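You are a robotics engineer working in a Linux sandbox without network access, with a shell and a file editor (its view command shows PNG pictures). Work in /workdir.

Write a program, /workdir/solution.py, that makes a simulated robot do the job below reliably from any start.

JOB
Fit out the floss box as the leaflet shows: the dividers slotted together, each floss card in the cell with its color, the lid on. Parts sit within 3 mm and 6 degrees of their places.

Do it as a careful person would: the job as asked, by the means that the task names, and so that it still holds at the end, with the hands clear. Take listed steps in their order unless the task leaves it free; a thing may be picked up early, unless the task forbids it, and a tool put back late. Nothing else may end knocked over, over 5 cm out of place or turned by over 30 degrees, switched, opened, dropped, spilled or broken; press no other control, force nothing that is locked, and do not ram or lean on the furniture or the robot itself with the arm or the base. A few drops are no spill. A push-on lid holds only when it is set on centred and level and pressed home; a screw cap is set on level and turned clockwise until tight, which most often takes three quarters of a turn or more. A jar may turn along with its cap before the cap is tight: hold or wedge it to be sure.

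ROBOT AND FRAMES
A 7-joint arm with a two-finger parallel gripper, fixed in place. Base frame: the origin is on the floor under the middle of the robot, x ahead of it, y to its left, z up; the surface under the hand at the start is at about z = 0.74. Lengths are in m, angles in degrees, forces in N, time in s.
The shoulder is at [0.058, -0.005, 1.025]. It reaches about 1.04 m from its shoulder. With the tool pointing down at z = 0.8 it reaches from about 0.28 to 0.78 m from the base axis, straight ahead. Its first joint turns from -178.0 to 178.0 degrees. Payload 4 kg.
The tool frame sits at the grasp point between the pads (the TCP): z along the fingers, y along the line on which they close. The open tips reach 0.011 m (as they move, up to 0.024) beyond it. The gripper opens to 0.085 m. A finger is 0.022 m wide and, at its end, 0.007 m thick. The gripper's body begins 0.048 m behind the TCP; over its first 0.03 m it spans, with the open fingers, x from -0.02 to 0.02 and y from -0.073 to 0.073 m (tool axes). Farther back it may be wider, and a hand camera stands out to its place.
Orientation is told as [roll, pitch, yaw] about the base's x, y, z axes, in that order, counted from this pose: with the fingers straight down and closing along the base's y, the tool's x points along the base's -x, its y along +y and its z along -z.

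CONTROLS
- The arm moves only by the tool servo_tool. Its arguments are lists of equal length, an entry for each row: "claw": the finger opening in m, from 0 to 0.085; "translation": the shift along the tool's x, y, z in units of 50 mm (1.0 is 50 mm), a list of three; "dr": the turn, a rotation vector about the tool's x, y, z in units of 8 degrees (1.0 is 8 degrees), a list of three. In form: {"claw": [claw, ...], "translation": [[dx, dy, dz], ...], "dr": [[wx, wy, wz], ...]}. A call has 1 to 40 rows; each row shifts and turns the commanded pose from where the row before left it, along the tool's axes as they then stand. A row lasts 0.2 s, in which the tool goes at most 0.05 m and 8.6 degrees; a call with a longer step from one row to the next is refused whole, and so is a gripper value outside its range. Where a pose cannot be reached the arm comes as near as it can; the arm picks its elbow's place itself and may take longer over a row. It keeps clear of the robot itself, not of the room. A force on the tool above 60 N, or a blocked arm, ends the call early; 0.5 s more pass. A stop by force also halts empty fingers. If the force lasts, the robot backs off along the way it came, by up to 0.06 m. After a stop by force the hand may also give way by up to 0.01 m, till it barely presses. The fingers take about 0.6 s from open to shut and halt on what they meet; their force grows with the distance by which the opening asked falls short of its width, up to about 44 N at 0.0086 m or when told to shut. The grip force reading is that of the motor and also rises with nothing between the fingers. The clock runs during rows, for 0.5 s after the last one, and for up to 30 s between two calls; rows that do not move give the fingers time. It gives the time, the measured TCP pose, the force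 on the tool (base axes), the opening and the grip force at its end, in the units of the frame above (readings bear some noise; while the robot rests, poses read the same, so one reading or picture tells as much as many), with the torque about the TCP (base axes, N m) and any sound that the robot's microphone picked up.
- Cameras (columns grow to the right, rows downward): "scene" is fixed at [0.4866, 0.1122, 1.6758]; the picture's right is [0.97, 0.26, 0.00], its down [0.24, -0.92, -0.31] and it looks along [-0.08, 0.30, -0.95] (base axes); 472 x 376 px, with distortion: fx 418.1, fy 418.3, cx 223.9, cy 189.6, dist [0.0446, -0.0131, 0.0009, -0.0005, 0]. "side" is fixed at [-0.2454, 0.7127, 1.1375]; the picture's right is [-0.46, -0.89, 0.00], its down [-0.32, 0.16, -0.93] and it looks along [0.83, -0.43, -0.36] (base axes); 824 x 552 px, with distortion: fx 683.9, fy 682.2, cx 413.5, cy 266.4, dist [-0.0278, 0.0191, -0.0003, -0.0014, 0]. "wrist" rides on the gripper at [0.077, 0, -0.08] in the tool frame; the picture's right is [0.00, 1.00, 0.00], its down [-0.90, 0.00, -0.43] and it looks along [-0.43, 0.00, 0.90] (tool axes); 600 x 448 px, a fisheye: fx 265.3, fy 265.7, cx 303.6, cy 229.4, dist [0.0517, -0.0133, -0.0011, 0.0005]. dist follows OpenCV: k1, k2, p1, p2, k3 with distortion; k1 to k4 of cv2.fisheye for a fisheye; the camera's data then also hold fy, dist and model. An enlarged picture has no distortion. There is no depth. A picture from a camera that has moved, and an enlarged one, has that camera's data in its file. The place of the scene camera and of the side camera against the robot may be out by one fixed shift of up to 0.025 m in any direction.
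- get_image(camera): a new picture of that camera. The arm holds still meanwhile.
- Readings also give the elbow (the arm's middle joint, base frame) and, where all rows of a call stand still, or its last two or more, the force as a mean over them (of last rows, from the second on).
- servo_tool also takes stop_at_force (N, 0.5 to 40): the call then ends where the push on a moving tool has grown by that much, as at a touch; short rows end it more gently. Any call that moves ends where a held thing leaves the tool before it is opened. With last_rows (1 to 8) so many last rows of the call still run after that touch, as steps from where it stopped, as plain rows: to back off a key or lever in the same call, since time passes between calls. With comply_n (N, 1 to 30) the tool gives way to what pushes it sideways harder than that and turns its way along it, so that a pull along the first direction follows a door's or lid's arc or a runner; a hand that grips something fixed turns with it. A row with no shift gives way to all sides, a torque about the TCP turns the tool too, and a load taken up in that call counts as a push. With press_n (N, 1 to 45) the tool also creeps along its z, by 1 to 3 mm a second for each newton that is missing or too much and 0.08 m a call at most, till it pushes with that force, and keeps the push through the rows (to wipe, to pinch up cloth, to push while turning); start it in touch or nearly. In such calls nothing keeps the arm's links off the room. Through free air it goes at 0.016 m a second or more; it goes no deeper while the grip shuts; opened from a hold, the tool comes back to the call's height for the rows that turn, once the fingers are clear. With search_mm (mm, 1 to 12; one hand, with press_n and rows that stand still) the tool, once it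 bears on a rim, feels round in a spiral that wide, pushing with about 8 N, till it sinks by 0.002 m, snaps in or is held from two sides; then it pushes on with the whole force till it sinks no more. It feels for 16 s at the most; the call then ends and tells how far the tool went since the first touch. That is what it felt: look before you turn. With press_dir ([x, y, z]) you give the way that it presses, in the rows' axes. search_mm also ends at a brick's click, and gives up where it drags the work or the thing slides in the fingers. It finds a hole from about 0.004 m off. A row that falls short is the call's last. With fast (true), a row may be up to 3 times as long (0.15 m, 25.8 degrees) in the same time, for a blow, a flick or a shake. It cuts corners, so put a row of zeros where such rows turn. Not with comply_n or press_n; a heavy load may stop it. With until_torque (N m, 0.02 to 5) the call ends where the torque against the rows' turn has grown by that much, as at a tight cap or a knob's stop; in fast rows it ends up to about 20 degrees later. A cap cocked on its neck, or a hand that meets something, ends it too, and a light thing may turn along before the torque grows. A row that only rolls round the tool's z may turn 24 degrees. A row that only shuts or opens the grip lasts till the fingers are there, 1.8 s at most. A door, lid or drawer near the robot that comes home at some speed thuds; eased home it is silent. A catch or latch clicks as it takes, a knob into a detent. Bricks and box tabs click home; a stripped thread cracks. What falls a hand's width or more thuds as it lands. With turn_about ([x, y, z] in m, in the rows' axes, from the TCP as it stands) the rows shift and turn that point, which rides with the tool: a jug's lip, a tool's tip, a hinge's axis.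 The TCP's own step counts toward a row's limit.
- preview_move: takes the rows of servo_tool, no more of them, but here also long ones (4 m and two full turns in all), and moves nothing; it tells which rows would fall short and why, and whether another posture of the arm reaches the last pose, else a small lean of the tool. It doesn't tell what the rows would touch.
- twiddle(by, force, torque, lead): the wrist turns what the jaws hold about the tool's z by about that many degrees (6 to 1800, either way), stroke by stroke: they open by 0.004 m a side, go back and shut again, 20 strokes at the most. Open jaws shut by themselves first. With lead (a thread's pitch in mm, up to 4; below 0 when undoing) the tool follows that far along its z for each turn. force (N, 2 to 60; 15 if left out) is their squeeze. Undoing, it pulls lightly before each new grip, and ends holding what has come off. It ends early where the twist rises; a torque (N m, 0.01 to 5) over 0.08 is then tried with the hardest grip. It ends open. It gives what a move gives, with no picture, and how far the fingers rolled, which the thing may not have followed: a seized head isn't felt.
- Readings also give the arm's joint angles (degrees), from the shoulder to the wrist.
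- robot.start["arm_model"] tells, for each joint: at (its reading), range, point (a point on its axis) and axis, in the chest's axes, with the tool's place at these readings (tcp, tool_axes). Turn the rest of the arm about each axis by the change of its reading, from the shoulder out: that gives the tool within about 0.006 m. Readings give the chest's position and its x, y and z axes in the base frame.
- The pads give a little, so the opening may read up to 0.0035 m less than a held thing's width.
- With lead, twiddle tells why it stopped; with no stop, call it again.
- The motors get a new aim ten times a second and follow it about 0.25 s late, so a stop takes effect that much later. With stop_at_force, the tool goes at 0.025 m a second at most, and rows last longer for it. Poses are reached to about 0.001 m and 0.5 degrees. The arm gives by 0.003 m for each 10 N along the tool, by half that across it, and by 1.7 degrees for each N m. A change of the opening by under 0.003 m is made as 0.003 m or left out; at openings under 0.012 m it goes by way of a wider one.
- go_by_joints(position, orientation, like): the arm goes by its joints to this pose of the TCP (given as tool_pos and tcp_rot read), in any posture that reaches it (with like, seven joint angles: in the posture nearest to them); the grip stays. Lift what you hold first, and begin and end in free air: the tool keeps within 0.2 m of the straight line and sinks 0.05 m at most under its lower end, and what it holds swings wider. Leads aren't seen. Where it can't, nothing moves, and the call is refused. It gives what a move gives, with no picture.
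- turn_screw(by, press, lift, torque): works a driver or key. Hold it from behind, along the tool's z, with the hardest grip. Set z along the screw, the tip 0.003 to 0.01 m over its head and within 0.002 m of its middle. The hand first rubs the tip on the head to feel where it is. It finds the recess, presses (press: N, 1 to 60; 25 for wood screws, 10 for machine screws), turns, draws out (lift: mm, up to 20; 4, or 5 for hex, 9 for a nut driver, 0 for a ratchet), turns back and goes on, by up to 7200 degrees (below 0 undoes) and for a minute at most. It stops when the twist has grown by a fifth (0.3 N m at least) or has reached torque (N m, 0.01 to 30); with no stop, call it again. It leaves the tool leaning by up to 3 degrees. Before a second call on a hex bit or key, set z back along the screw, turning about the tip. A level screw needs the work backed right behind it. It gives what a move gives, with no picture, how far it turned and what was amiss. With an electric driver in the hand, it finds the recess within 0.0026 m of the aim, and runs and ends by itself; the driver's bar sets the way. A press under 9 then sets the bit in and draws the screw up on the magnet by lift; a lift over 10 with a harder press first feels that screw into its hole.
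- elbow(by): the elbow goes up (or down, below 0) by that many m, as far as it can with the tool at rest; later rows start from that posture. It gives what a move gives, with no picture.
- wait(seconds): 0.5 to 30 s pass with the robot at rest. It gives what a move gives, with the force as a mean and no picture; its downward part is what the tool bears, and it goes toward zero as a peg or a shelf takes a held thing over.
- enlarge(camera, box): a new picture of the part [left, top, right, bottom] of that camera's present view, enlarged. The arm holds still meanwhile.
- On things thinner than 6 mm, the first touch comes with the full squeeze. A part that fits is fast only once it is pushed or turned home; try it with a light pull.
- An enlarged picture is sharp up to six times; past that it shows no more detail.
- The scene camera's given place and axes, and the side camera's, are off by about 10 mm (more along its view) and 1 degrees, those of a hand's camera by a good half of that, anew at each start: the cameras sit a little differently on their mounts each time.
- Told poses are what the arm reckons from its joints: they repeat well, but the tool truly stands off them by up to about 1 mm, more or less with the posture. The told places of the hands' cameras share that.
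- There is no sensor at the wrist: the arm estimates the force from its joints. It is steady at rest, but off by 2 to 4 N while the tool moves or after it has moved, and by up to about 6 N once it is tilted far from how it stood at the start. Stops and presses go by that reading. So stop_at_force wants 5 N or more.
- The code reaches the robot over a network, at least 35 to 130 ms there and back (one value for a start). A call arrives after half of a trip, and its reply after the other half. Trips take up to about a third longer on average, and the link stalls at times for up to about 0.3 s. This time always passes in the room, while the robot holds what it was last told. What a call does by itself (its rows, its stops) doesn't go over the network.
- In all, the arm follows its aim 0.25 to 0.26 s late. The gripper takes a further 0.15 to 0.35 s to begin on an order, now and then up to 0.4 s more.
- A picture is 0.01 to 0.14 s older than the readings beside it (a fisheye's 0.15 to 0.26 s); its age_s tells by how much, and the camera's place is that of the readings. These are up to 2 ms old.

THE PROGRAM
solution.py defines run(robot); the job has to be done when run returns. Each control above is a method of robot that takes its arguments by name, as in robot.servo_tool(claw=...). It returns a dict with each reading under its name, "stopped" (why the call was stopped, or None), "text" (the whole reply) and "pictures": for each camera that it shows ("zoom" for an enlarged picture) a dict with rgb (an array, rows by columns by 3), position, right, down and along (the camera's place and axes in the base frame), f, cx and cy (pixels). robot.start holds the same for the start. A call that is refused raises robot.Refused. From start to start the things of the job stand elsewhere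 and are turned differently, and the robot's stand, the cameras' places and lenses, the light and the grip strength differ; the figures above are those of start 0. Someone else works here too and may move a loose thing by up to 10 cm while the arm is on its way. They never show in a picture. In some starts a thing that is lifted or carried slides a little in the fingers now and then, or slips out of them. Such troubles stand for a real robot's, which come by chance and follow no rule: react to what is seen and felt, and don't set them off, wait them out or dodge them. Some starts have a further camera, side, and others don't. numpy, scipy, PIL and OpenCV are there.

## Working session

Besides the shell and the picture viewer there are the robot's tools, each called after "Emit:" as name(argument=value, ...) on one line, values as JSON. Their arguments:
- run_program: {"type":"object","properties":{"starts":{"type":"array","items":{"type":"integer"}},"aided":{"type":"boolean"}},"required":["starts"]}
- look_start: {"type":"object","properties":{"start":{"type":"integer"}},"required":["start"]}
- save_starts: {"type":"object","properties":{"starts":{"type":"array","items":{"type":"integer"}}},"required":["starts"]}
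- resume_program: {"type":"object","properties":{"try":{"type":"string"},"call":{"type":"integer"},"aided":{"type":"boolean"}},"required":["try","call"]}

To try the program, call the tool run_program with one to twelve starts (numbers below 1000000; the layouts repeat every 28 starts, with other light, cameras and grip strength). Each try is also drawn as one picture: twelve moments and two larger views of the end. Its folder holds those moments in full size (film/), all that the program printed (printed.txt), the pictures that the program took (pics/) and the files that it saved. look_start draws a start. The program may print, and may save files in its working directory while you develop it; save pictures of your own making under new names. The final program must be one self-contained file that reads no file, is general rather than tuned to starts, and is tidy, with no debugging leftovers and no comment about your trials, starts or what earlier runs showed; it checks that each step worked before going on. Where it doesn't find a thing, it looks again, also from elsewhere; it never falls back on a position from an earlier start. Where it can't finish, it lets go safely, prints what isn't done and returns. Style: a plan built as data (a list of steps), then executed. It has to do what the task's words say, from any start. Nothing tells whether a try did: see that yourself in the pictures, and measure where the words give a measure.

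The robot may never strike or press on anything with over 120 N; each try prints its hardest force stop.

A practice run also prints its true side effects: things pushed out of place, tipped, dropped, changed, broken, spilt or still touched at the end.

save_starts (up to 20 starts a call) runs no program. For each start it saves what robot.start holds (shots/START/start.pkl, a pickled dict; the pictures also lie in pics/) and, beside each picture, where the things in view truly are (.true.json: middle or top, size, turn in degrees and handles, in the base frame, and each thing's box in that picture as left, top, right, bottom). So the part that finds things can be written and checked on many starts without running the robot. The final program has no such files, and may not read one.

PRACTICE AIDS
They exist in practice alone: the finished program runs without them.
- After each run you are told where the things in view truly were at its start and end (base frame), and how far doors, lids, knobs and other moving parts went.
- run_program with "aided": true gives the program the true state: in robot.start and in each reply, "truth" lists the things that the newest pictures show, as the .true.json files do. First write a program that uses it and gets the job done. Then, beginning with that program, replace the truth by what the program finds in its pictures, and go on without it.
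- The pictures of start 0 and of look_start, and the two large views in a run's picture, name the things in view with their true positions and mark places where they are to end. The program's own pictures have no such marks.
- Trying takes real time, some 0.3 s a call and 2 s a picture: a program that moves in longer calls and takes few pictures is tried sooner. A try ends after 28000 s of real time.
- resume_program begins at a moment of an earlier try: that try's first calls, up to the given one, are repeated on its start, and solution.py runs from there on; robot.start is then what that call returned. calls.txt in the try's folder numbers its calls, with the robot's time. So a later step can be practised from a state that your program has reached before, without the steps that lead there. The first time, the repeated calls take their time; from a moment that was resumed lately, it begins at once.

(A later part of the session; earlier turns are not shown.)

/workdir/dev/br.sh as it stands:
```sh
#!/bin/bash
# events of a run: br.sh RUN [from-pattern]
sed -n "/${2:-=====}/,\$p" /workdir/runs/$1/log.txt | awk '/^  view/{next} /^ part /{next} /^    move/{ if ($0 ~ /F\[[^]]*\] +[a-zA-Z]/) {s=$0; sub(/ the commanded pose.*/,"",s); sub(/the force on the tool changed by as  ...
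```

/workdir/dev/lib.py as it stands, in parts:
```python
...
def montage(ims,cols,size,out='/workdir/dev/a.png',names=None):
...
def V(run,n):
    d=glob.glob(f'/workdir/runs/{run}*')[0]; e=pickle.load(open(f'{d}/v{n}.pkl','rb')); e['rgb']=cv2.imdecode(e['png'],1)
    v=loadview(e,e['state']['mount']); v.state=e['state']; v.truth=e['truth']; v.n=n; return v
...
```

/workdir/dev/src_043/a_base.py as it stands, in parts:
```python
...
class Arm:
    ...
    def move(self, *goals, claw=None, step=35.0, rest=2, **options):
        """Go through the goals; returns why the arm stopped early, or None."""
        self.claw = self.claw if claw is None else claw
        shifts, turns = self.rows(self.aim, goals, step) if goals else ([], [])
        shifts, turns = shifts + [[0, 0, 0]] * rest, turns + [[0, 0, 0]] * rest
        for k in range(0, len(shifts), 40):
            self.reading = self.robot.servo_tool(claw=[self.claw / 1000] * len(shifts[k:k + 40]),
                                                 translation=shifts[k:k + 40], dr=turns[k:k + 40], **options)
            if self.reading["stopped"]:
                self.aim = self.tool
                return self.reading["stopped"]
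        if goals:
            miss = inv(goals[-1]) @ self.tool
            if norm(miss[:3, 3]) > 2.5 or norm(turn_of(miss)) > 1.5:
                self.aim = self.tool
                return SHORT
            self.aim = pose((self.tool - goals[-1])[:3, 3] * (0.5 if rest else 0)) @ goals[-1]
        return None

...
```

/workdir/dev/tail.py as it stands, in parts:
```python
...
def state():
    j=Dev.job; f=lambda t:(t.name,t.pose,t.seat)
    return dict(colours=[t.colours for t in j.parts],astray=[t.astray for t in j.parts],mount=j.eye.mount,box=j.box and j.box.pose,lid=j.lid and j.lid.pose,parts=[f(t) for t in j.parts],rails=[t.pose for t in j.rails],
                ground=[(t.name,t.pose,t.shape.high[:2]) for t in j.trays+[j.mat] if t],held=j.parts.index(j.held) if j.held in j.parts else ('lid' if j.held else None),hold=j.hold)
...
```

```bash
cd /workdir; f(){ awk -v a=$2 -v b=$3 '/move c/{c=substr($2,2)+0} c>=a&&c<=b' runs/$1/log.txt | grep -E 'move|TILT|take|read|refit [a-z]* card' | sed -E 's/ t[0-9.]+ / /; s/j\[[^]]*\]//; s/\] \[[^]]*\] e/] e/; s/servo_tool //' | cut -c1-140; }; f 044_start16 165 192; echo; f 044_start16 206 224; echo; f 044_start16 319 336
```

```text
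    move c167 [487.8 467.8 854.1] e[ 0.  -0.1  0. ] w1.6  F[0.0, 0.3, -0.4]  
    move c168 [487.5 468.7 814.4] e[-0.3  0.8  0.1] w1.6  F[-1.0, 0.2, 1.0]  
    move c169 [487.3 467.2 810.2] e[-0.5 -0.7 -1.1] w1.6  F[1.3, 0.6, -0.5]  
  TILT c170 gre -2.5/4
    move c170 [487.4 467.3 810.6] e w7.6  F[-0.1, 1.4, -0.2]  
  TILT c171 gre -0.9/0
    move c171 [487.4 467.3 810.6] e w2.4  F[-0.2, 1.2, -0.3]  
  TILT c172 gre +2.5/10
    move c172 [487.6 467.8 819.2] e[0.  0.2 0.5] w2.4  F[0.4, -0.9, -1.8]  
    move c173 [487.1 467.6 828.6] e[-0.5  0.   0. ] w2.4  F[0.1, 1.8, -2.1]  
    move c174 [478.9 478.4 836.8] e[ 0.3  0.3 -0. ] w84.8  F[-1.2, 1.3, -0.2]  
  read teal card v50 True q0.78 [ 0.  -0.2  0. ] [0. 0. 0.] ERR[-0.4  0.9  0.2] ty-128.0 tt0
  read green card v50 True q0.81 [-0.   2.4  0.2] [12.3  0.   0. ] ERR[-0.9 -0.2 -0.1] ty-128.0 tt10
    move c176 [488.5 468.8 818.5] e[-0.1 -0.3 -0.4] w0.0  F[1.8, 0.1, 1.2]  
    move c177 [488.7 469.2 810.6] e[ 0.1  0.1 -0.3] w0.0  F[1.5, 0.8, 1.5]  
  TILT c178 gre -1.7/2
    move c178 [481.  459.4 811.4] e[-0.5 -0.6  0.5] w0.0  F[2.2, 0.4, 3.4]  
    move c179 [481.1 459.9 816.2] e[-0.4 -0.1 -0.7] w0.0  F[1.1, 0.4, -0.8]  
    move c180 [ 481.5  460.  1019.3] e[ 0.  -0.  -0.7] w0.0  F[2.1, 0.1, 1.0]  
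    move c182 [478.6 477.9 836.3] e[-0.2 -0.5 -0.5] w85.2  F[-0.9, -0.7, -1.7]  
  read teal card v51 True q0.79 [ 0.  -0.2  0. ] [ 0.  0. -0.] ERR[-0.4  0.4  0.2] ty-128.0 tt0
  read green card v51 True q0.84 [0.  2.2 0. ] [-1.5  0.   0. ] ERR[-0.7 -0.3  0.2] ty-128.0 tt3
 take green card w1.5 lean 2 cost 9 claw 6.5 scoop False
    move c184 [485.  464.6 830.9] e[-0.3  0.2 -0.1] w6.4  F[0.2, 0.8, -1.5]  
    move c185 [485.3 464.5 808.7] e[-0.4 -0.4 -0.3] w6.4  F[0.9, 0.6, 1.2]  
  TILT c186 gre -2.5/5
    move c186 [485.3 464.5 808.9] e w1.6  F[0.9, 0.9, 1.6]  
    move c187 [487.3 467.8 813.8] e[-0.7 -0.1 -0.4] w1.6  F[0.1, 0.6, 0.2]  
  TILT c188 gre +0.5/3
    move c188 [487.5 468.  811.9] e[-0.5  0.1  0.7] w1.6  F[0.1, 1.3, 0.1]  
  TILT c189 gre +1.9/1
    move c189 [487.5 468.2 810.9] e w6.0  F[-0.4, 1.3, 0.2]  
    move c190 [487.9 468.4 811.7] e w11.2  F[0.7, 0.4, -0.5]  
  TILT c191 gre -0.9/6
    move c191 [487.8 468.4 811.2] e w7.6  F[0.7, 0.1, -0.8]  
  TILT c192 gre +0.5/0
    move c192 [487.9 468.4 811.2] e w2.8  F[0.9, 0.4, -0.7]  

    move c206 [476.9 454.9 814.2] e[-0.6  0.3 -0.1] w1.6  F[1.5, 0.3, -0.4]  
    move c207 [477.  454.9 811. ] e[-0.5  0.3 -0.3] w1.6  F[0.2, 0.0, 0.6]  
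  TILT c208 yel -1.1/3
    move c208 [477.  454.9 811.1] e w6.0  F[0.5, -0.1, 0.5]  
  TILT c209 yel +0.3/0
    move c209 [477.  454.9 811.1] e w2.0  F[0.5, -0.3, 0.5]  
  TILT c210 yel +1.1/3
    move c210 [477.  454.9 811. ] e w6.4  F[0.2, -0.2, 0.4]  
  TILT c211 yel +1.7/5
    move c211 [477.  454.9 811.1] e w8.8  F[0.3, -0.1, 0.4]  
    move c212 [477.  454.9 811.1] e w6.8  F[0.7, -0.2, 0.5]  
  TILT c213 yel +0.3/1
    move c213 [477.  454.9 811.1] e w3.2  F[0.4, -0.1, 0.6]  
  TILT c214 yel -2.5/6
    move c214 [476.7 454.5 819.7] e[-0.6 -0.2  0.6] w3.2  F[0.4, -1.0, -1.5]  
    move c215 [477.9 454.4 828.7] e[ 0.6 -0.3  0.1] w3.2  F[-0.1, -0.4, -1.3]  
    move c216 [468.4 464.5 837.1] e[ 0.1 -0.3  0.3] w85.2  F[1.9, 0.3, -0.4]  
  read green card v56 True q0.80 [-0.  -1.2  0. ] [ 0.  0. -0.] ERR[0.6 0.2 0.2] ty-128.0 tt0
  read yellow card v56 True q0.86 [-0.   0.4  0.1] [-5.7  0.  -0. ] ERR[-0.1 -0.1  0.2] ty-128.0 tt6
 take yellow card w1.5 lean 6 cost 3 claw 12 scoop False
    move c218 [471.8 447.9 829.5] e[-0.4 -0.2  0.3] w12.4  F[-0.4, 0.1, 0.7]  
    move c219 [472.9 449.4 807.1] e[-0.6 -0.5 -0.2] w12.4  F[-0.3, 0.8, 2.8]  
    move c220 [473.4 450.  807.4] e w1.6  F[-0.6, 1.8, 1.2]  
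    move c221 [477.7 454.2 814.3] e[ 0.3 -0.6  0. ] w1.6  F[0.0, 0.0, -0.3]  
  TILT c222 yel +0.3/0
    move c222 [477.  455.5 811.1] e[-0.4  0.7 -0.2] w1.6  F[0.2, 0.5, 0.3]  
  TILT c223 yel +2.5/4
    move c223 [477.1 455.5 811.2] e w7.6  F[0.2, 0.5, 0.3]  
  TILT c224 yel -0.3/1
    move c224 [477.1 455.5 811.2] e w3.6  F[0.2, 0.5, 0.5]  

    move c319 [538.7 428.5 813.5] e[-0.2  0.5 -0.6] w1.6  F[0.1, 0.7, 0.4]  
    move c320 [538.9 428.4 811.3] e[-0.   0.4  0.2] w1.6  F[-0.2, 0.2, -0.2]  
  TILT c321 pur +1.7/4
    move c321 [539.3 428.2 810.8] e w7.6  F[0.3, 0.5, -0.3]  
  TILT c322 pur +0.3/0
    move c322 [539.3 428.3 810.9] e w3.6  F[0.2, 0.6, -0.2]  
  TILT c323 pur +1.7/4
    move c323 [539.6 428.4 819.3] e[0.7 0.2 0.1] w3.6  F[-0.4, 0.3, -1.6]  
    move c324 [538.9 428.  828.8] e[-0.  -0.2  0.2] w3.6  F[0.2, 0.7, -2.8]  
    move c325 [529.8 438.1 837.3] e[-0.1  0.   0.5] w85.2  F[-0.3, 1.2, -2.0]  
  read blue card v79 True q0.70 [-0.  -0.5  0. ] [0. 0. 0.] ERR[ 8.8 12.6  0.2] ty-128.0 tt4
  read purple card v79 True q0.72 [ 0.  -1.8  0. ] [ 2.4  0.  -0. ] ERR[-0.3  0.9  0.2] ty-128.0 tt4
 take purple card w1.5 lean 20 cost 73 claw 6.5 scoop False
    move c327 [554.8 422.3 831.9] e[ 0.3 -0.  -0.5] w5.6  F[-0.8, 1.6, 1.1]  
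    move c328 [548.  426.6 810.9] e[-0.1  0.3 -0.9] w5.6  F[-0.4, 1.0, -0.1]  
    move c329 [548.1 426.6 811.1] e w1.6  F[-0.4, 1.1, 0.1]  
    move c330 [545.9 422.6 815.9] e[ 0.6 -0.2  0.1] w1.6  F[1.8, 1.0, -1.6]  
  TILT c331 pur -1.8/2
    move c331 [545.7 422.3 812.2] e[ 0.4 -0.5 -0.6] w1.6  F[1.8, 1.5, -0.1]  
    move c332 [545.7 422.3 812.4] e w6.4  F[1.7, 1.4, -0.1]  
  TILT c333 pur +1.0/9
    move c333 [545.7 422.3 812.4] e w11.6  F[1.7, 1.5, -0.2]  
  TILT c334 pur -1.8/0
    move c334 [545.7 422.3 812.4] e w6.8  F[1.7, 1.6, -0.1]  
    move c335 [545.7 422.3 812.4] e w4.0  F[1.5, 1.3, -0.1]  
  TILT c336 pur +2.4/12
    move c336 [547.9 421.  820.2] e[0.2 0.1 0.2] w4.0  F[0.5, 0.5, -1.6]  
```

```bash
cd /workdir; f(){ awk -v a=$2 -v b=$3 '/move c/{c=substr($2,2)+0} c>=a&&c<=b' runs/$1/log.txt | grep -E 'move|TILT|take|read|refit|TROUBLE|box|felt' | sed -E 's/ t[0-9.]+ / /; s/j\[[^]]*\]//; s/\] \[[^]]*\] e/] e/; s/servo_tool //; s/the force on the tool changed.*/TOUCH/' | cut -c1-170; }; grep -E '^ (box|felt)' runs/044_start12/log.txt; f 044_start12 28 62; dev/br.sh 044_start12 | grep -v '^ move' | sed -n '1,/tab div/p' | cut -c1-130 | tail -32
```

```text
 felt 749.2568553391139 748.7053652487765
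 box [413.  441.4 748.7] y148.3 t0.0 ERR[-0.   0.4  0.2] ty148.0 tt0 mount [-0.2 -1.1 -2.9] [ 0.7  0.2 -0.6]
    move c29 [575.1 170.7 836.3] e[-0.2 -0.4  0.6] w85.2  F[-1.3, 0.4, -2.7]  
  refit comb strip v[13] q0.90 True [583.6 180.4 750.2] y-134.8 d[ 0.2 -0.6  0. ][-0.6 -0.   0.2] ERR[-0.3  0.3  0.2] ty45.0 tt0
 take comb strip w4 lean 1 cost 1 claw 16 scoop False
    move c31 [583.5 179.9 812.4] e[-0.6 -0.1 -0.2] w16.0  F[-0.4, -1.1, -1.1]  
    move c32 [583.4 179.6 790.3] e[-0.5 -0.5 -0.3] w16.0  F[0.8, -0.4, -1.3]  
    move c33 [583.5 179.5 790.5] e w4.0  F[0.9, -0.5, -1.1]  
    move c34 [418.7 449.9 817.5] e[ 0.5 -0.  -1.1] w4.0  F[0.1, -1.3, 0.1]  
  refit box v[14] q0.80 True [413.  441.5 748.7] y148.3 d[ 0. -0.  0.][0. 0. 0.] ERR[-0.   0.5  0.2] ty148.0 tt0
  refit comb strip v[15] q0.98 True [418.8 449.6 776.2] y148.2 d[-0.1  0.1 -1. ][-0.1 -0.   0. ] ERR[-0.3  0.7 -0.8] ty-32.0 tt0
    move c37 [418.6 450.  818.7] e[ 0.3 -0.1 -0.8] w4.0  F[0.1, -1.5, 0.0]  
    move c38 [418.9 450.5 811.5] e[ 0.6  0.4 17.7] w4.0  F[-1.1, -1.8, -1.3] stopped in row 5: TOUCH
    move c39 [418.3 449.6 819.3] e[ 0.  -0.5 -0.2] w4.0  F[-1.3, -0.8, -2.6]  
  refit box v[16] q0.79 True [413.2 441.3 748.7] y148.2 d[-0.3 -0.   0. ][ 0.  -0.  -0.1] ERR[0.2 0.3 0.2] ty148.0 tt0
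  refit comb strip v[17] q0.92 True [418.  449.6 779.9] y148.1 d[ 0.4 -0.   2. ][ 0.1  0.5 -0.1] ERR[-1.1  0.7  0.9] ty-32.0 tt5
    move c42 [418.1 449.6 818. ] e[-1.   0.1  0.4] w4.0  F[-0.7, -0.9, -2.1]  
    move c43 [418.2 449.9 801.3] e[-0.9  0.4  9.4] w4.0  F[0.7, -1.3, -1.9] stopped in row 7: TOUCH
TROUBLE the comb strip does not go in
    move c44 [659.4 285.8 807. ] e[ 1.2 -0.5 -0.7] w4.0  F[-2.4, 0.0, -3.5]  
    move c45 [662.4 287.8 791.4] e[4.2 1.5 6.7] w4.0  F[2.6, 0.7, 6.1] it fell short 
    move c46 [662.1 287.5 791.2] e w14.0  F[-0.5, -0.4, -0.7]  
    move c47 [659.3 286.2 800.8] e[-3.2 -1.6 -6.6] w14.0  F[1.1, -0.1, -2.1] it fell short 
    move c48 [659.2 286.  813.4] e[-0.1 -0.2 -0.1] w14.0  F[1.5, -0.1, -2.1]  
    move c49 [646.5 280.5 835.7] e[ 0.2  0.4 -0.2] w84.8  F[1.8, 0.3, -0.3]  
  refit comb strip v[18] q0.76 True [659.1 286.2 750.3] y-153.6 d[-1.4  0.4  0. ][-0.4  0.   0.5] ERR[-4.9 -1.9  0.3] ty26.0 tt0
 take comb strip w4 lean 0 cost 0 claw 16 scoop False
    move c51 [658.5 285.3 812.2] e[-0.8 -0.4 -0.5] w15.6  F[0.3, -0.9, -1.3]  
    move c52 [659.3 285.7 789.9] e[ 0.1 -0.2 -0.8] w15.6  F[-0.3, -0.1, -2.1]  
    move c53 [659.4 285.7 790.1] e w4.0  F[-0.1, -0.3, -1.9]  
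    move c54 [418.6 449.5 819. ] e[ 0.1 -0.3  0.4] w4.0  F[0.8, -0.6, -1.0]  
  refit box v[19] q0.81 True [413.  441.5 748.7] y148.5 d[ 0.3 -0.1  0. ][ 0.  -0.   0.2] ERR[0.  0.5 0.2] ty148.0 tt0
  refit comb strip v[20] q0.87 True [418.6 449.3 778.3] y148.4 d[ 0.   0.1 -0.3][-0.1  0.2  0. ] ERR[-4.5  3.3 -0.7] ty-32.0 tt0
    move c57 [418.9 450.5 818.9] e[ 0.4  0.4 -0. ] w4.0  F[1.2, -0.8, -1.5]  
    move c58 [417.7 451.2 798.6] e[-0.8  1.1  5.4] w4.0  F[1.2, -0.9, -0.4] stopped in row 8: TOUCH
    move c59 [418.3 450.4 819. ] e[-0.2  0.3  0.1] w4.0  F[-0.2, -0.5, -0.3]  
  refit box v[21] q0.81 True [413.1 441.6 748.7] y148.4 d[-0.1 -0.1  0. ][ 0.  0. -0.] ERR[0.1 0.6 0.2] ty148.0 tt0
  refit comb strip v[22] q0.70 True [418.3 450.3 779. ] y148.4 d[-0.3 -0.1  0.7][-0.1  0.  -0. ] ERR[-5.7  3.3 -3. ] ty-32.0 tt18
    move c62 [418.2 450.2 817.7] e[-0.1 -0.1 -0.5] w4.0  F[-0.6, -0.5, 0.3]  
 felt 749.2568553391139 748.7053652487765
 box [413.  441.4 748.7] y148.3 t0.0 ERR[-0.   0.4  0.2] ty148.0 tt0 mount [-0.2 -1.1 -2.9] [ 0.7  0.2 -0.6]
 lid [591.2 401.9 750.8] y39.9 t0.0 0.6733464002609253
===== comb strips call 28 cpu 10
=== comb strip call 28 cpu 10
 take comb strip w4 lean 1 cost 1 claw 16 scoop False
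TROUBLE the comb strip does not go in
 put_down comb strip call 43
TROUBLE the comb strip does not go in
 put_down comb strip call 63
 take comb strip w4 lean 1 cost 0 claw 16 scoop False
TROUBLE the comb strip does not go in
 put_down comb strip call 83
TROUBLE the comb strip does not go in
 put_down comb strip call 103
 take comb strip w4 lean 1 cost 0 claw 16 scoop False
TROUBLE the comb strip does not go in
 put_down comb strip call 124
TROUBLE the comb strip does not go in
 put_down comb strip call 145
  refit comb strip v[43] q0.53 False [661.1 288.  750.3] y-153.7 t0.6 d[-4.1 -0.4  0. ][-0.6  0.   0.2] ERR none near
 search comb strip 0 v46 at [657.6 285.9] 0.00 0.57/0.29 0.57/0.29 0.57/0.29 0.44/0.23 [661.2 287.6 750.1] y-153.8 t1.3 ERR none n
 search comb strip 0 v49 at [657.6 285.9] 0.96 0.49/0.30* 0.49/0.30 0.49/0.30 0.34/0.30 [696.6 305.2 750.1] y26.2 t0.0 ERR[-0.4  0
 search comb strip 0 v52 at [767.6 285.9] 0.70 0.52/0.29 0.52/0.29 0.37/0.29 0.35/0.29 [778.4 295.8 787.6] y120.0 t109.7 ERR none 
 search comb strip 0 v55 at [712.6 381.1] 0.81 0.52/0.32 0.45/0.53 0.43/0.46 0.45/0.33 [693.6 375.8 791.5] y-35.2 t93.4 ERR none n
 search comb strip 0 v58 at [602.6 381.1] 0.81 0.34/0.49* 0.31/0.58 0.26/0.48 0.25/0.49 [695.  382.1 777.1] y21.9 t173.5 ERR none 
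 search comb strip 0 v61 at [547.6 285.9] 0.72 0.34/0.36 0.33/0.35 0.30/0.43* 0.31/0.41 [489.6 369.2 777.3] y57.8 t177.7 ERR none 
 search comb strip 0 v64 at [602.6 190.6] 0.50 0.25/0.53 0.31/0.29 0.24/0.52 0.26/0.45 [566.  207.7 752.4] y-136.1 t34.7 ERR none 
 search comb strip 0 v67 at [712.6 190.6] 0.68 0.36/0.28 0.27/0.46* 0.27/0.45 0.26/0.43 [658.6 150.1 749.8] y44.9 t3.5 ERR none ne
=== comb strip call 214 cpu 127
 take comb strip w4 lean 1 cost 1 claw 16 scoop False
===== tab dividers call 234 cpu 128
```

```bash
cd /workdir; cat > dev/w4.py <<'E'
exec(open('/workdir/dev/lib.py').read())
a=sys.argv[1:]; run=a[0]; ims=[]
for n in a[1:]:
    v=V(run,int(n)); ims.append(v.rgb)
montage(ims,3,500,names=a[1:])
E
python dev/w4.py 044_start12 14 15 17 18 20 22; sed -n '/call 28/,/call 124/p' runs/044_start12/log.txt | grep -E 'refit comb|TOUCH|the force' | sed -E 's/ t[0-9.]+ / /; s/j\[[^]]*\]//; s/\] \[[^]]*\] e/] e/; s/the force on the tool changed.*/TOUCH/' | cut -c1-150 | tail -18
```

```text
    move c58 [417.7 451.2 798.6] e[-0.8  1.1  5.4] w4.0  F[1.2, -0.9, -0.4] stopped in row 8: TOUCH
  refit comb strip v[22] q0.70 True [418.3 450.3 779. ] y148.4 d[-0.3 -0.1  0.7][-0.1  0.  -0. ] ERR[-5.7  3.3 -3. ] ty-32.0 tt18
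    move c63 [418.5 450.6 797.4] e[0.2 0.3 4.9] w4.0  F[0.3, -1.9, 0.3] stopped in row 8: TOUCH
  refit comb strip v[23] q0.74 True [657.1 285.5 750.3] y-154.0 d[0.7 0.1 0. ][0.9 0.  0. ] ERR[-10.   -5.3   0.3] ty26.0 tt0
  refit comb strip v[25] q0.81 True [418.  450.7 780. ] y148.2 d[0.3 0.2 1.5][-0.   0.6 -0.1] ERR[-11.1   6.8   2. ] ty-32.0 tt1
    move c78 [419.4 450.8 804.5] e[ 0.4  0.9 13.1] w4.0  F[1.1, 0.7, -1.7] stopped in row 6: TOUCH
  refit comb strip v[27] q0.74 True [417.6 449.3 781.5] y148.2 d[ 0.1 -0.1  3. ][-0.1  0.3 -0. ] ERR[-12.5   7.3   1.5] ty-32.0 tt17
    move c83 [419.6 449.5 799.4] e[ 0.4  0.2 11. ] w4.0  F[0.1, -0.5, -1.1] stopped in row 7: TOUCH
  refit comb strip v[28] q0.75 True [658.5 286.9 750.3] y-153.4 d[-1.2 -0.5  0. ][ 0.4 -0.   0.7] ERR[-16.5  -8.    0.3] ty26.0 tt0
  refit comb strip v[30] q0.83 True [418.  449.2 775.9] y148.9 d[-0.1  0.2 -2.4][-0.1 -0.3  0.1] ERR[-16.    9.1  -2.1] ty-31.0 tt1
  refit comb strip v[32] q0.70 True [418.3 449.2 778.8] y148.5 d[-0.  -0.1  2.7][-0.2  0.3  0.1] ERR[-16.7  10.2  -7.2] ty-32.0 tt17
    move c103 [418.7 450.3 797.5] e[0.1 0.1 4.9] w4.0  F[1.2, -2.3, -1.0] stopped in row 8: TOUCH
    move c105 [658.2 286.7 795.5] e[ 0.9  0.6 10.1] w4.0  F[0.4, -0.8, -0.1] stopped in row 13: TOUCH
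  refit comb strip v[33] q0.62 True [660.7 287.3 750.3] y-153.7 d[-3.4  0.1  0. ][ 0.9 -0.   0.1] ERR[-21.4 -10.5   0.3] ty26.0 tt0
  refit comb strip v[35] q0.87 True [419.2 449.5 778.1] y148.4 d[-0.1  0.2 -0.1][-0.1  0.  -0. ] ERR[-20.8  12.5   0.1] ty-32.0 tt1
  refit comb strip v[37] q0.74 True [418.7 449.4 781.8] y148.4 d[ 0.1 -0.1  3.7][-0.1  0.3  0.1] ERR[-21.4  13.4  -6.2] ty-32.0 tt20
    move c124 [418.7 450.  792.9] e[-0.5  0.1  3.6] w4.0  F[-0.9, -0.1, 0.8] stopped in row 8: TOUCH
    move c602 [414.1 441.5 826. ] e[ 0.4  0.2 12.7] w20.0  F[1.4, -2.5, 1.0] stopped in row 11: TOUCH
```

View /workdir/dev/a.png

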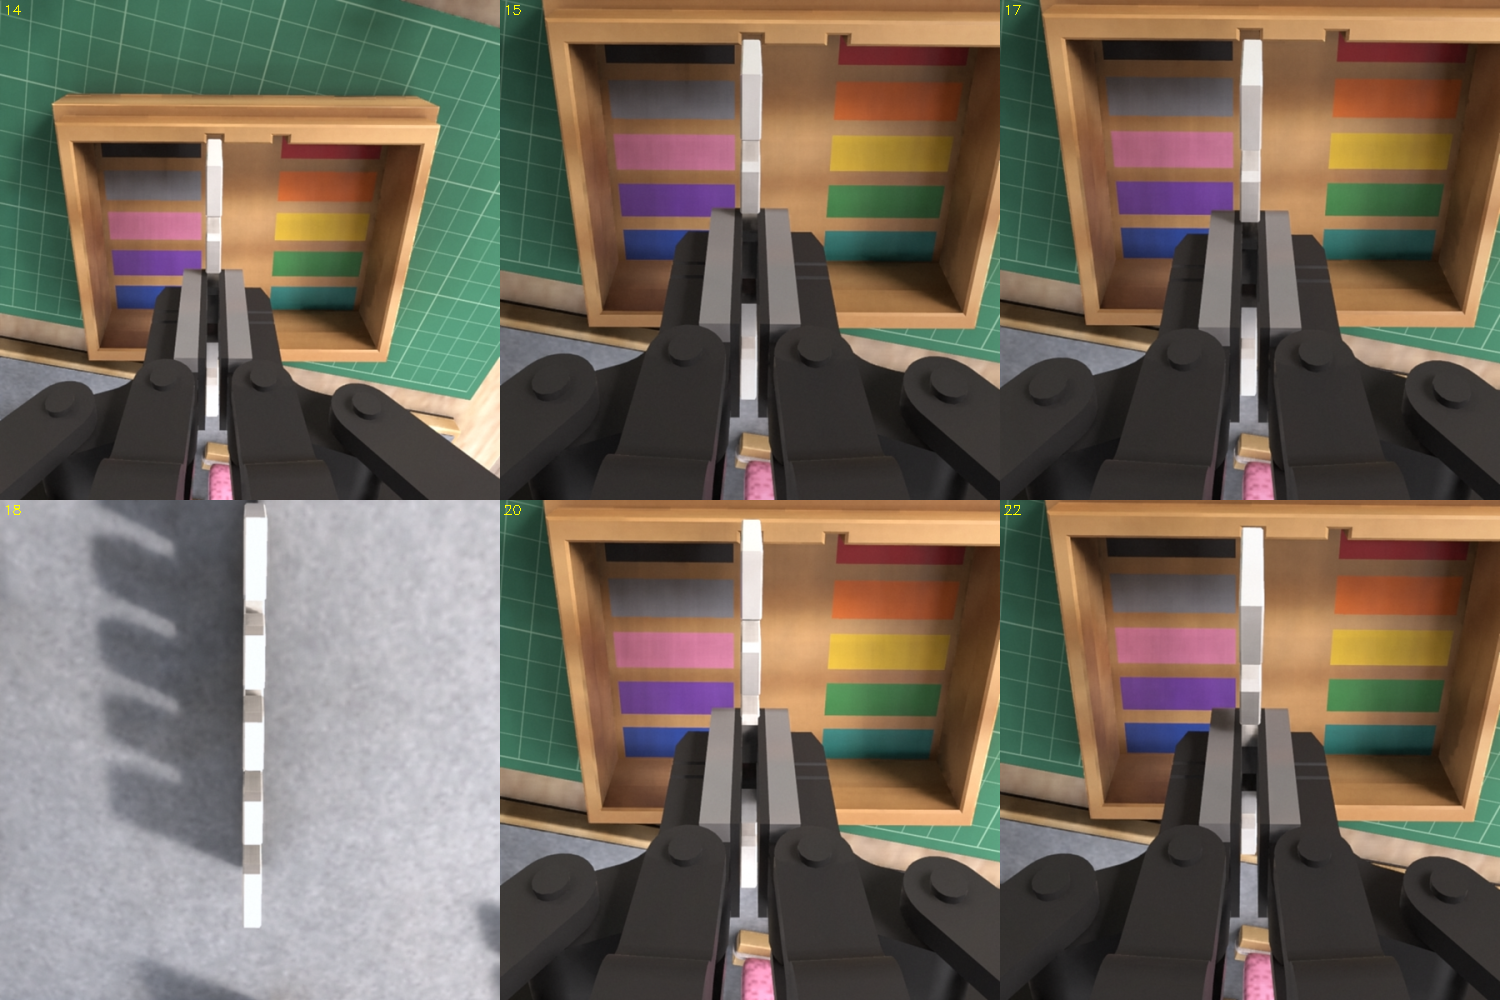

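```bash
cd /workdir; python dev/w4.py 044_start12 47 48 49; cp dev/a.png dev/b.png; python - <<'E'
exec(open('/workdir/dev/lib.py').read())
v=V('044_start12',49); print(v.state['colours'][0],v.state['colours'][1],v.state['colours'][2])
E
sed -n '/=== yellow/,/===== second/p' runs/044_start21/log.txt | grep -E '^(===|TROUBLE| take| pry| put| push| make| shelves| search|  TILT|  read yellow)' | sed 's/ scoop False//; s/servo_tool //' | cut -c1-150 | head -50; for r in runs/0{1[3-9],[2-4]?}_*; do [ -f $r/log.txt ] && echo -n "$(basename $r):$(grep -A12 -E 'refit (comb strip|tab divider).*True' $r/log.txt | grep -c 'stopped in row') "; done
```

```text
[array([144.5, 129. , 115. ]), array([144.5, 129. , 115. ])] [array([147.5, 137.5, 130.5]), array([144.5, 129. , 115. ])] [array([167., 136.,  95.]), array([144.5, 129. , 115. ])]
=== yellow card call 174 cpu 22
 search yellow card 8 v54 at [445.9 425.5] 0.89 0.39/0.49* 0.42/0.30 0.33/0.56 0.33/0.51 [499.8 513.  744.4] y135.1 t10.0 ERR none near
 search yellow card 8 v57 at [445.9 425.5] 0.85 0.41/0.33* 0.36/0.42 0.30/0.53 0.38/0.23 [437.7 431.6 749.1] y45.4 t0.7 ERR[ 0.7 -0.1 -0.4] ty-45.0 tt
 search yellow card 8 v60 at [555.9 425.5] 0.97 0.42/0.58 0.41/0.59 0.42/0.54 0.43/0.52 [519.1 501.8 788.9] y-154.4 t161.3 ERR none near
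 search yellow card 8 v63 at [500.9 520.8] 0.94 0.43/0.51 0.41/0.58 0.43/0.45 0.43/0.45* [557.5 518.6 774.5] y83.3 t149.5 ERR none near
 search yellow card 8 v66 at [390.9 520.8] 0.81 0.34/0.48* 0.40/0.23 0.30/0.56 0.30/0.55 [489.7 522.6 746.7] y134.9 t4.5 ERR none near
 search yellow card 8 v69 at [335.9 425.5] 0.72 0.52/0.31 0.50/0.23 0.45/0.34 0.45/0.29 [408.9 366.4 785. ] y32.9 t159.5 ERR none near
 search yellow card 8 v72 at [390.9 330.2] 0.72 0.40/0.36 0.37/0.40 0.35/0.42 0.37/0.36 [445.6 384.1 746.9] y-128.5 t15.1 ERR none near
 search yellow card 8 v75 at [500.9 330.2] 0.80 0.35/0.44 0.36/0.40 0.38/0.34* 0.33/0.46 [469.1 405.5 747.9] y44.5 t16.9 ERR none near
 take yellow card w1.5 lean 15 cost 3 claw 16 scoop True
TROUBLE the fingers missed the yellow card
 take yellow card w1.5 lean 14 cost 7 claw 16 scoop True
TROUBLE the fingers missed the yellow card
 search yellow card 8 v79 at [515.  505.2] 0.92 0.41/0.48* 0.38/0.50 0.39/0.48 0.36/0.50 [510.9 512.6 788.1] y-141.8 t158.8 ERR none near
 search yellow card 8 v82 at [515.  505.2] 0.89 0.40/0.52 0.41/0.48 0.36/0.57* 0.38/0.48 [572.9 515.5 780.7] y147.0 t169.4 ERR none near
 search yellow card 8 v85 at [625.  505.2] 0.00 0.39/0.69 0.39/0.61 0.37/0.57 0.36/0.57 [524.  506.6 785.8] y-119.6 t153.3 ERR none near
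 search yellow card 8 v88 at [570.  600.5] 0.00 0.42/0.55 0.42/0.42* 0.37/0.47 0.35/0.47 [523.9 508.7 786.6] y-108.2 t153.3 ERR none near
 search yellow card 8 v91 at [460.  600.5] 0.84 0.38/0.56 0.34/0.56* 0.32/0.59 0.34/0.50 [518.2 514.5 783.6] y128.0 t167.9 ERR none near
 search yellow card 8 v94 at [405.  505.2] 0.77 0.41/0.23 0.36/0.38 0.37/0.30* 0.32/0.47 [433.3 437.1 750.9] y45.3 t9.1 ERR[-1.5  2.7  1.1] ty-45.0 tt
 search yellow card 8 v97 at [460. 410.] 0.83 0.34/0.54* 0.38/0.39 0.35/0.48 0.32/0.56 [500.2 509.  751.5] y-44.0 t14.8 ERR none near
 search yellow card 8 v100 at [570. 410.] 0.80 0.42/0.49 0.37/0.56 0.39/0.50 0.32/0.66 [518.4 502.5 788.3] y-145.0 t162.7 ERR none near
 take yellow card w1.5 lean 16 cost 9 claw 16 scoop True
TROUBLE the fingers missed the yellow card
 push yellow card call 297
 make_room yellow card call 297
 take yellow card w1.5 lean 15 cost 6 claw 16 scoop True
TROUBLE the fingers missed the yellow card
 search yellow card 8 v104 at [505.5 514.5] 0.87 0.45/0.47 0.36/0.56 0.34/0.63 0.38/0.47* [510.4 512.6 787.7] y-136.2 t160.5 ERR none near
 search yellow card 8 v107 at [505.5 514.5] 0.79 0.43/0.48 0.40/0.54 0.39/0.49 0.38/0.51 [509.9 512.  787.3] y-122.5 t164.4 ERR none near
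 search yellow card 8 v110 at [615.5 514.5] 0.00 0.44/0.50* 0.40/0.57 0.37/0.67 0.37/0.57 [516.7 515.1 787. ] y-119.1 t152.3 ERR none near
 search yellow card 8 v113 at [560.5 609.8] 0.00 0.40/0.60 0.44/0.46 0.41/0.46* 0.33/0.62 [514.1 516.  785.3] y-111.2 t152.4 ERR none near
 search yellow card 8 v116 at [450.5 609.8] 0.75 0.37/0.51 0.34/0.54 0.33/0.54 0.34/0.49 [502.  529.6 781.2] y5.7 t145.6 ERR none near
 search yellow card 8 v119 at [395.5 514.5] 0.78 0.44/0.29 0.43/0.27 0.40/0.36 0.36/0.41 [438.4 430.9 789.2] y142.9 t168.0 ERR[ 1.   3.2 -0.8] ty-45.0
 search yellow card 8 v122 at [450.5 419.2] 0.92 0.39/0.55* 0.42/0.31 0.34/0.55 0.38/0.37 [492.  515.6 754.5] y-44.0 t13.2 ERR none near
 search yellow card 8 v125 at [560.5 419.2] 0.71 0.42/0.57 0.44/0.51 0.40/0.51 0.33/0.68 [510.2 510.6 787.7] y-153.5 t161.9 ERR none near
 take yellow card w1.5 lean 11 cost 6 claw 16 scoop True
TROUBLE the fingers missed the yellow card
 take yellow card w1.5 lean 12 cost 6 claw 16
TROUBLE the fingers missed the yellow card
 push yellow card call 369
 search yellow card 8 v130 at [475.1 492.4] 0.92 0.42/0.61 0.38/0.62 0.40/0.51* 0.40/0.48 [495.1 514.6 751.2] y134.8 t10.8 ERR none near
 search yellow card 8 v133 at [475.1 492.4] 0.00 0.41/0.52 0.43/0.40 0.39/0.53 0.36/0.62 [471.3 495.4 759. ] y-41.3 t15.8 ERR none near
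 search yellow card 8 v136 at [585.1 492.4] 0.00 0.41/0.58 0.37/0.68 0.39/0.56 0.37/0.62 [473.6 495.5 755.4] y-47.0 t13.2 ERR none near
 search yellow card 8 v139 at [530.1 587.6] 0.00 0.41/0.56 0.41/0.51 0.40/0.52 0.38/0.56 [471.9 496.3 755.9] y-46.1 t14.2 ERR none near
 search yellow card 8 v142 at [420.1 587.6] 0.80 0.38/0.55 0.35/0.52 0.32/0.54 0.34/0.46* [491.5 521.8 749.4] y137.2 t22.1 ERR none near
 search yellow card 8 v145 at [365.1 492.4] 0.00 0.47/0.28 0.45/0.29 0.43/0.30 0.38/0.47 [474.2 497.8 754.1] y-42.4 t18.0 ERR none near
 search yellow card 8 v148 at [420.1 397.1] 0.73 0.38/0.45 0.35/0.44 0.39/0.30 0.37/0.30 [460.9 380.3 787.9] y159.9 t160.2 ERR none near
 search yellow card 8 v151 at [530.1 397.1] 0.97 0.48/0.33* 0.45/0.27 0.36/0.57 0.36/0.56 [437.5 432.3 749.5] y44.9 t0.3 ERR[ 0.6  0.4 -0. ] ty-45.0 t
 take yellow card w1.5 lean 0 cost 0 claw 16
  TILT c438 yel -0.8/3 gre +2.4/6
013_start7:0 014_start7:0 015_start7:0 016_start7:0 017_start5:0 017_start7:0 018_start7:0 019_start5:1 019_start7:0 020_start7:0 021_start1:0 021_start7:0 022_start1:0 023_start1:0 023_start7:0 024_start0:1 025_start0:0 026_start0:0 027_start0:0 028_start0:0 029_start0:0 030_start0:0 031_start0:0 032_start0:1 033_start0:0 034_start0:0 035_start0:0 035_start7:0 036_start0:0 036_start1:0 036_start5:0 036_start7:0 037_start0:0 038_start0:1 038_start1:5 038_start5:0 038_start7:1 039_start0:0 040_start0:0 041_start0:0 042_start0:0 043_start0:0 044_start11:0 044_start12:12 044_start16:0 044_start21:0 
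```

View /workdir/dev/b.png

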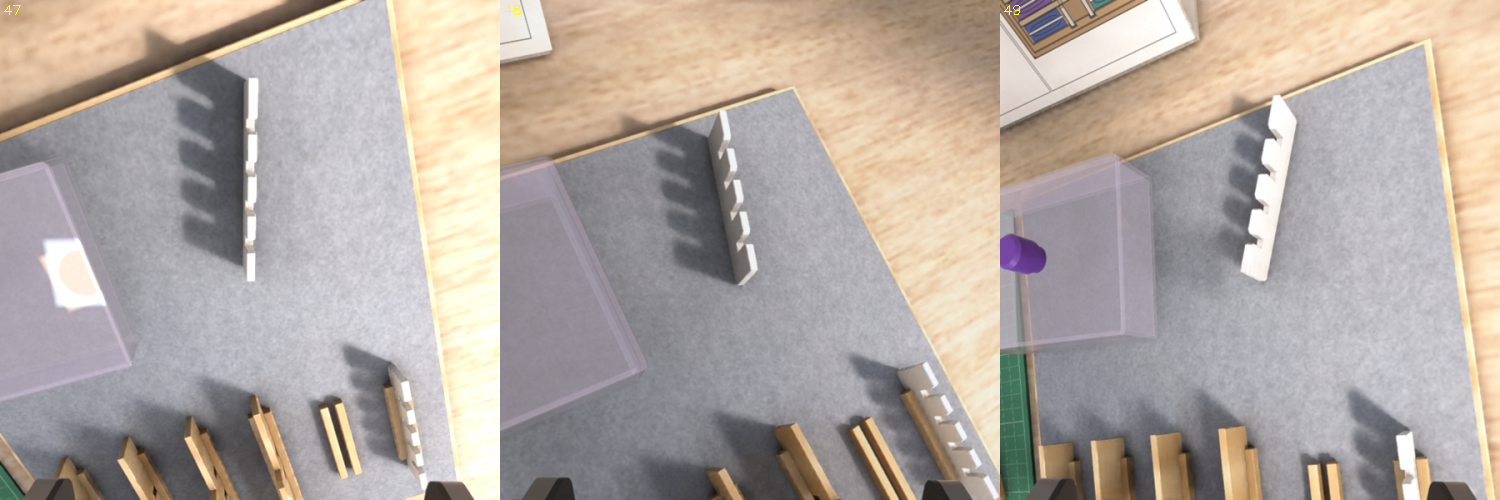

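```bash
cd /workdir; grep -E '^ part|^ box|^ lid' runs/044_start21/log.txt | head -18 | cut -c1-110; grep -m2 'refit yellow' runs/044_start21/log.txt; python dev/w4.py 044_start21 7 8 51 55 56 57
```

```text
 box [536.6 326.4 748.8] y-69.9 t0.0 ERR[ 0.6 -0.6  0.3] ty-70.0 tt0 mount [ 2.2 -2.4  4.4] [ 0.2 -0.2 -0.4]
 part comb strip [684.2   7.6 749.6] y-134.9 t0.0 ERR[ 0.2 -1.4 -0.4] ty45.0 tt0
 part comb strip [654.6  37.4 749.8] y-134.9 t0.0 ERR[ 0.6 -1.6 -0.2] ty45.0 tt0
 part tab divider [593.6  98.2 749.7] y-135.0 t0.0 ERR[-0.4 -0.8 -0.3] ty-45.0 tt0
 part tab divider [534.1 157.6 749.6] y-135.0 t0.0 ERR[ 0.1 -1.4 -0.4] ty-45.0 tt0
 part tab divider [563.9 128.  749.6] y-135.0 t0.0 ERR[-0.1 -1.  -0.4] ty-45.0 tt0
 part tab divider [623.3  68.5 749.6] y-134.9 t0.0 ERR[ 0.3 -1.5 -0.4] ty-45.0 tt0
 part red card [373.3 496.5 750.5] y-134.8 t0.0 ERR[ 1.3 -0.5  1. ] ty-45.0 tt0
 part orange card [273.6 461.7 750.8] y-135.3 t0.0 ERR[ 0.6 -1.3  1.3] ty-45.0 tt0
 part yellow card [445.9 425.5 750.8] y-135.2 t0.0 ERR[ 8.9 -6.5  1.3] ty-45.0 tt0
 part green card [307.7 561.9 749.9] y-135.0 t0.0 ERR[ 0.7 -1.1  0.4] ty-45.0 tt0
 part teal card [337.4 397.7 750.5] y-134.9 t0.0 ERR[-0.6 -0.3  1. ] ty-45.0 tt0
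 part blue card [240.2 495.  750. ] y-135.1 t0.0 ERR none near
 part purple card [340.8 528.9 750.6] y-135.0 t0.0 ERR[ 0.8 -1.1  1.1] ty-45.0 tt0
 part pink card [370.1 364.9 750.1] y-134.4 t0.0 ERR[ 0.1 -0.1  0.6] ty-45.0 tt0
 part grey card [405.3 464.5 750.1] y-135.3 t0.0 ERR[ 0.3 -0.5  0.6] ty-45.0 tt0
 part black card [305.3 429.9 750.1] y-135.7 t0.0 ERR[ 0.3 -0.1  0.6] ty-45.0 tt0
 lid [711.5 187.4 749.6] y154.4 t0.0 0.5342570543289185
  refit yellow card v[51] q0.47 False [443.  427.3 750.8] y-135.2 t1.4 d[ 0.8 -3.3  0. ][-1.4 -0.   0. ] ERR[ 8.9 -6.5  1.3] ty-45.0 tt0
  refit yellow card v[76] q0.82 True [523.7 506.2 787.3] y-119.3 t154.9 d[ 0.2 -6.6  0.3][-8.9  0.   2.3] ERR none near
```

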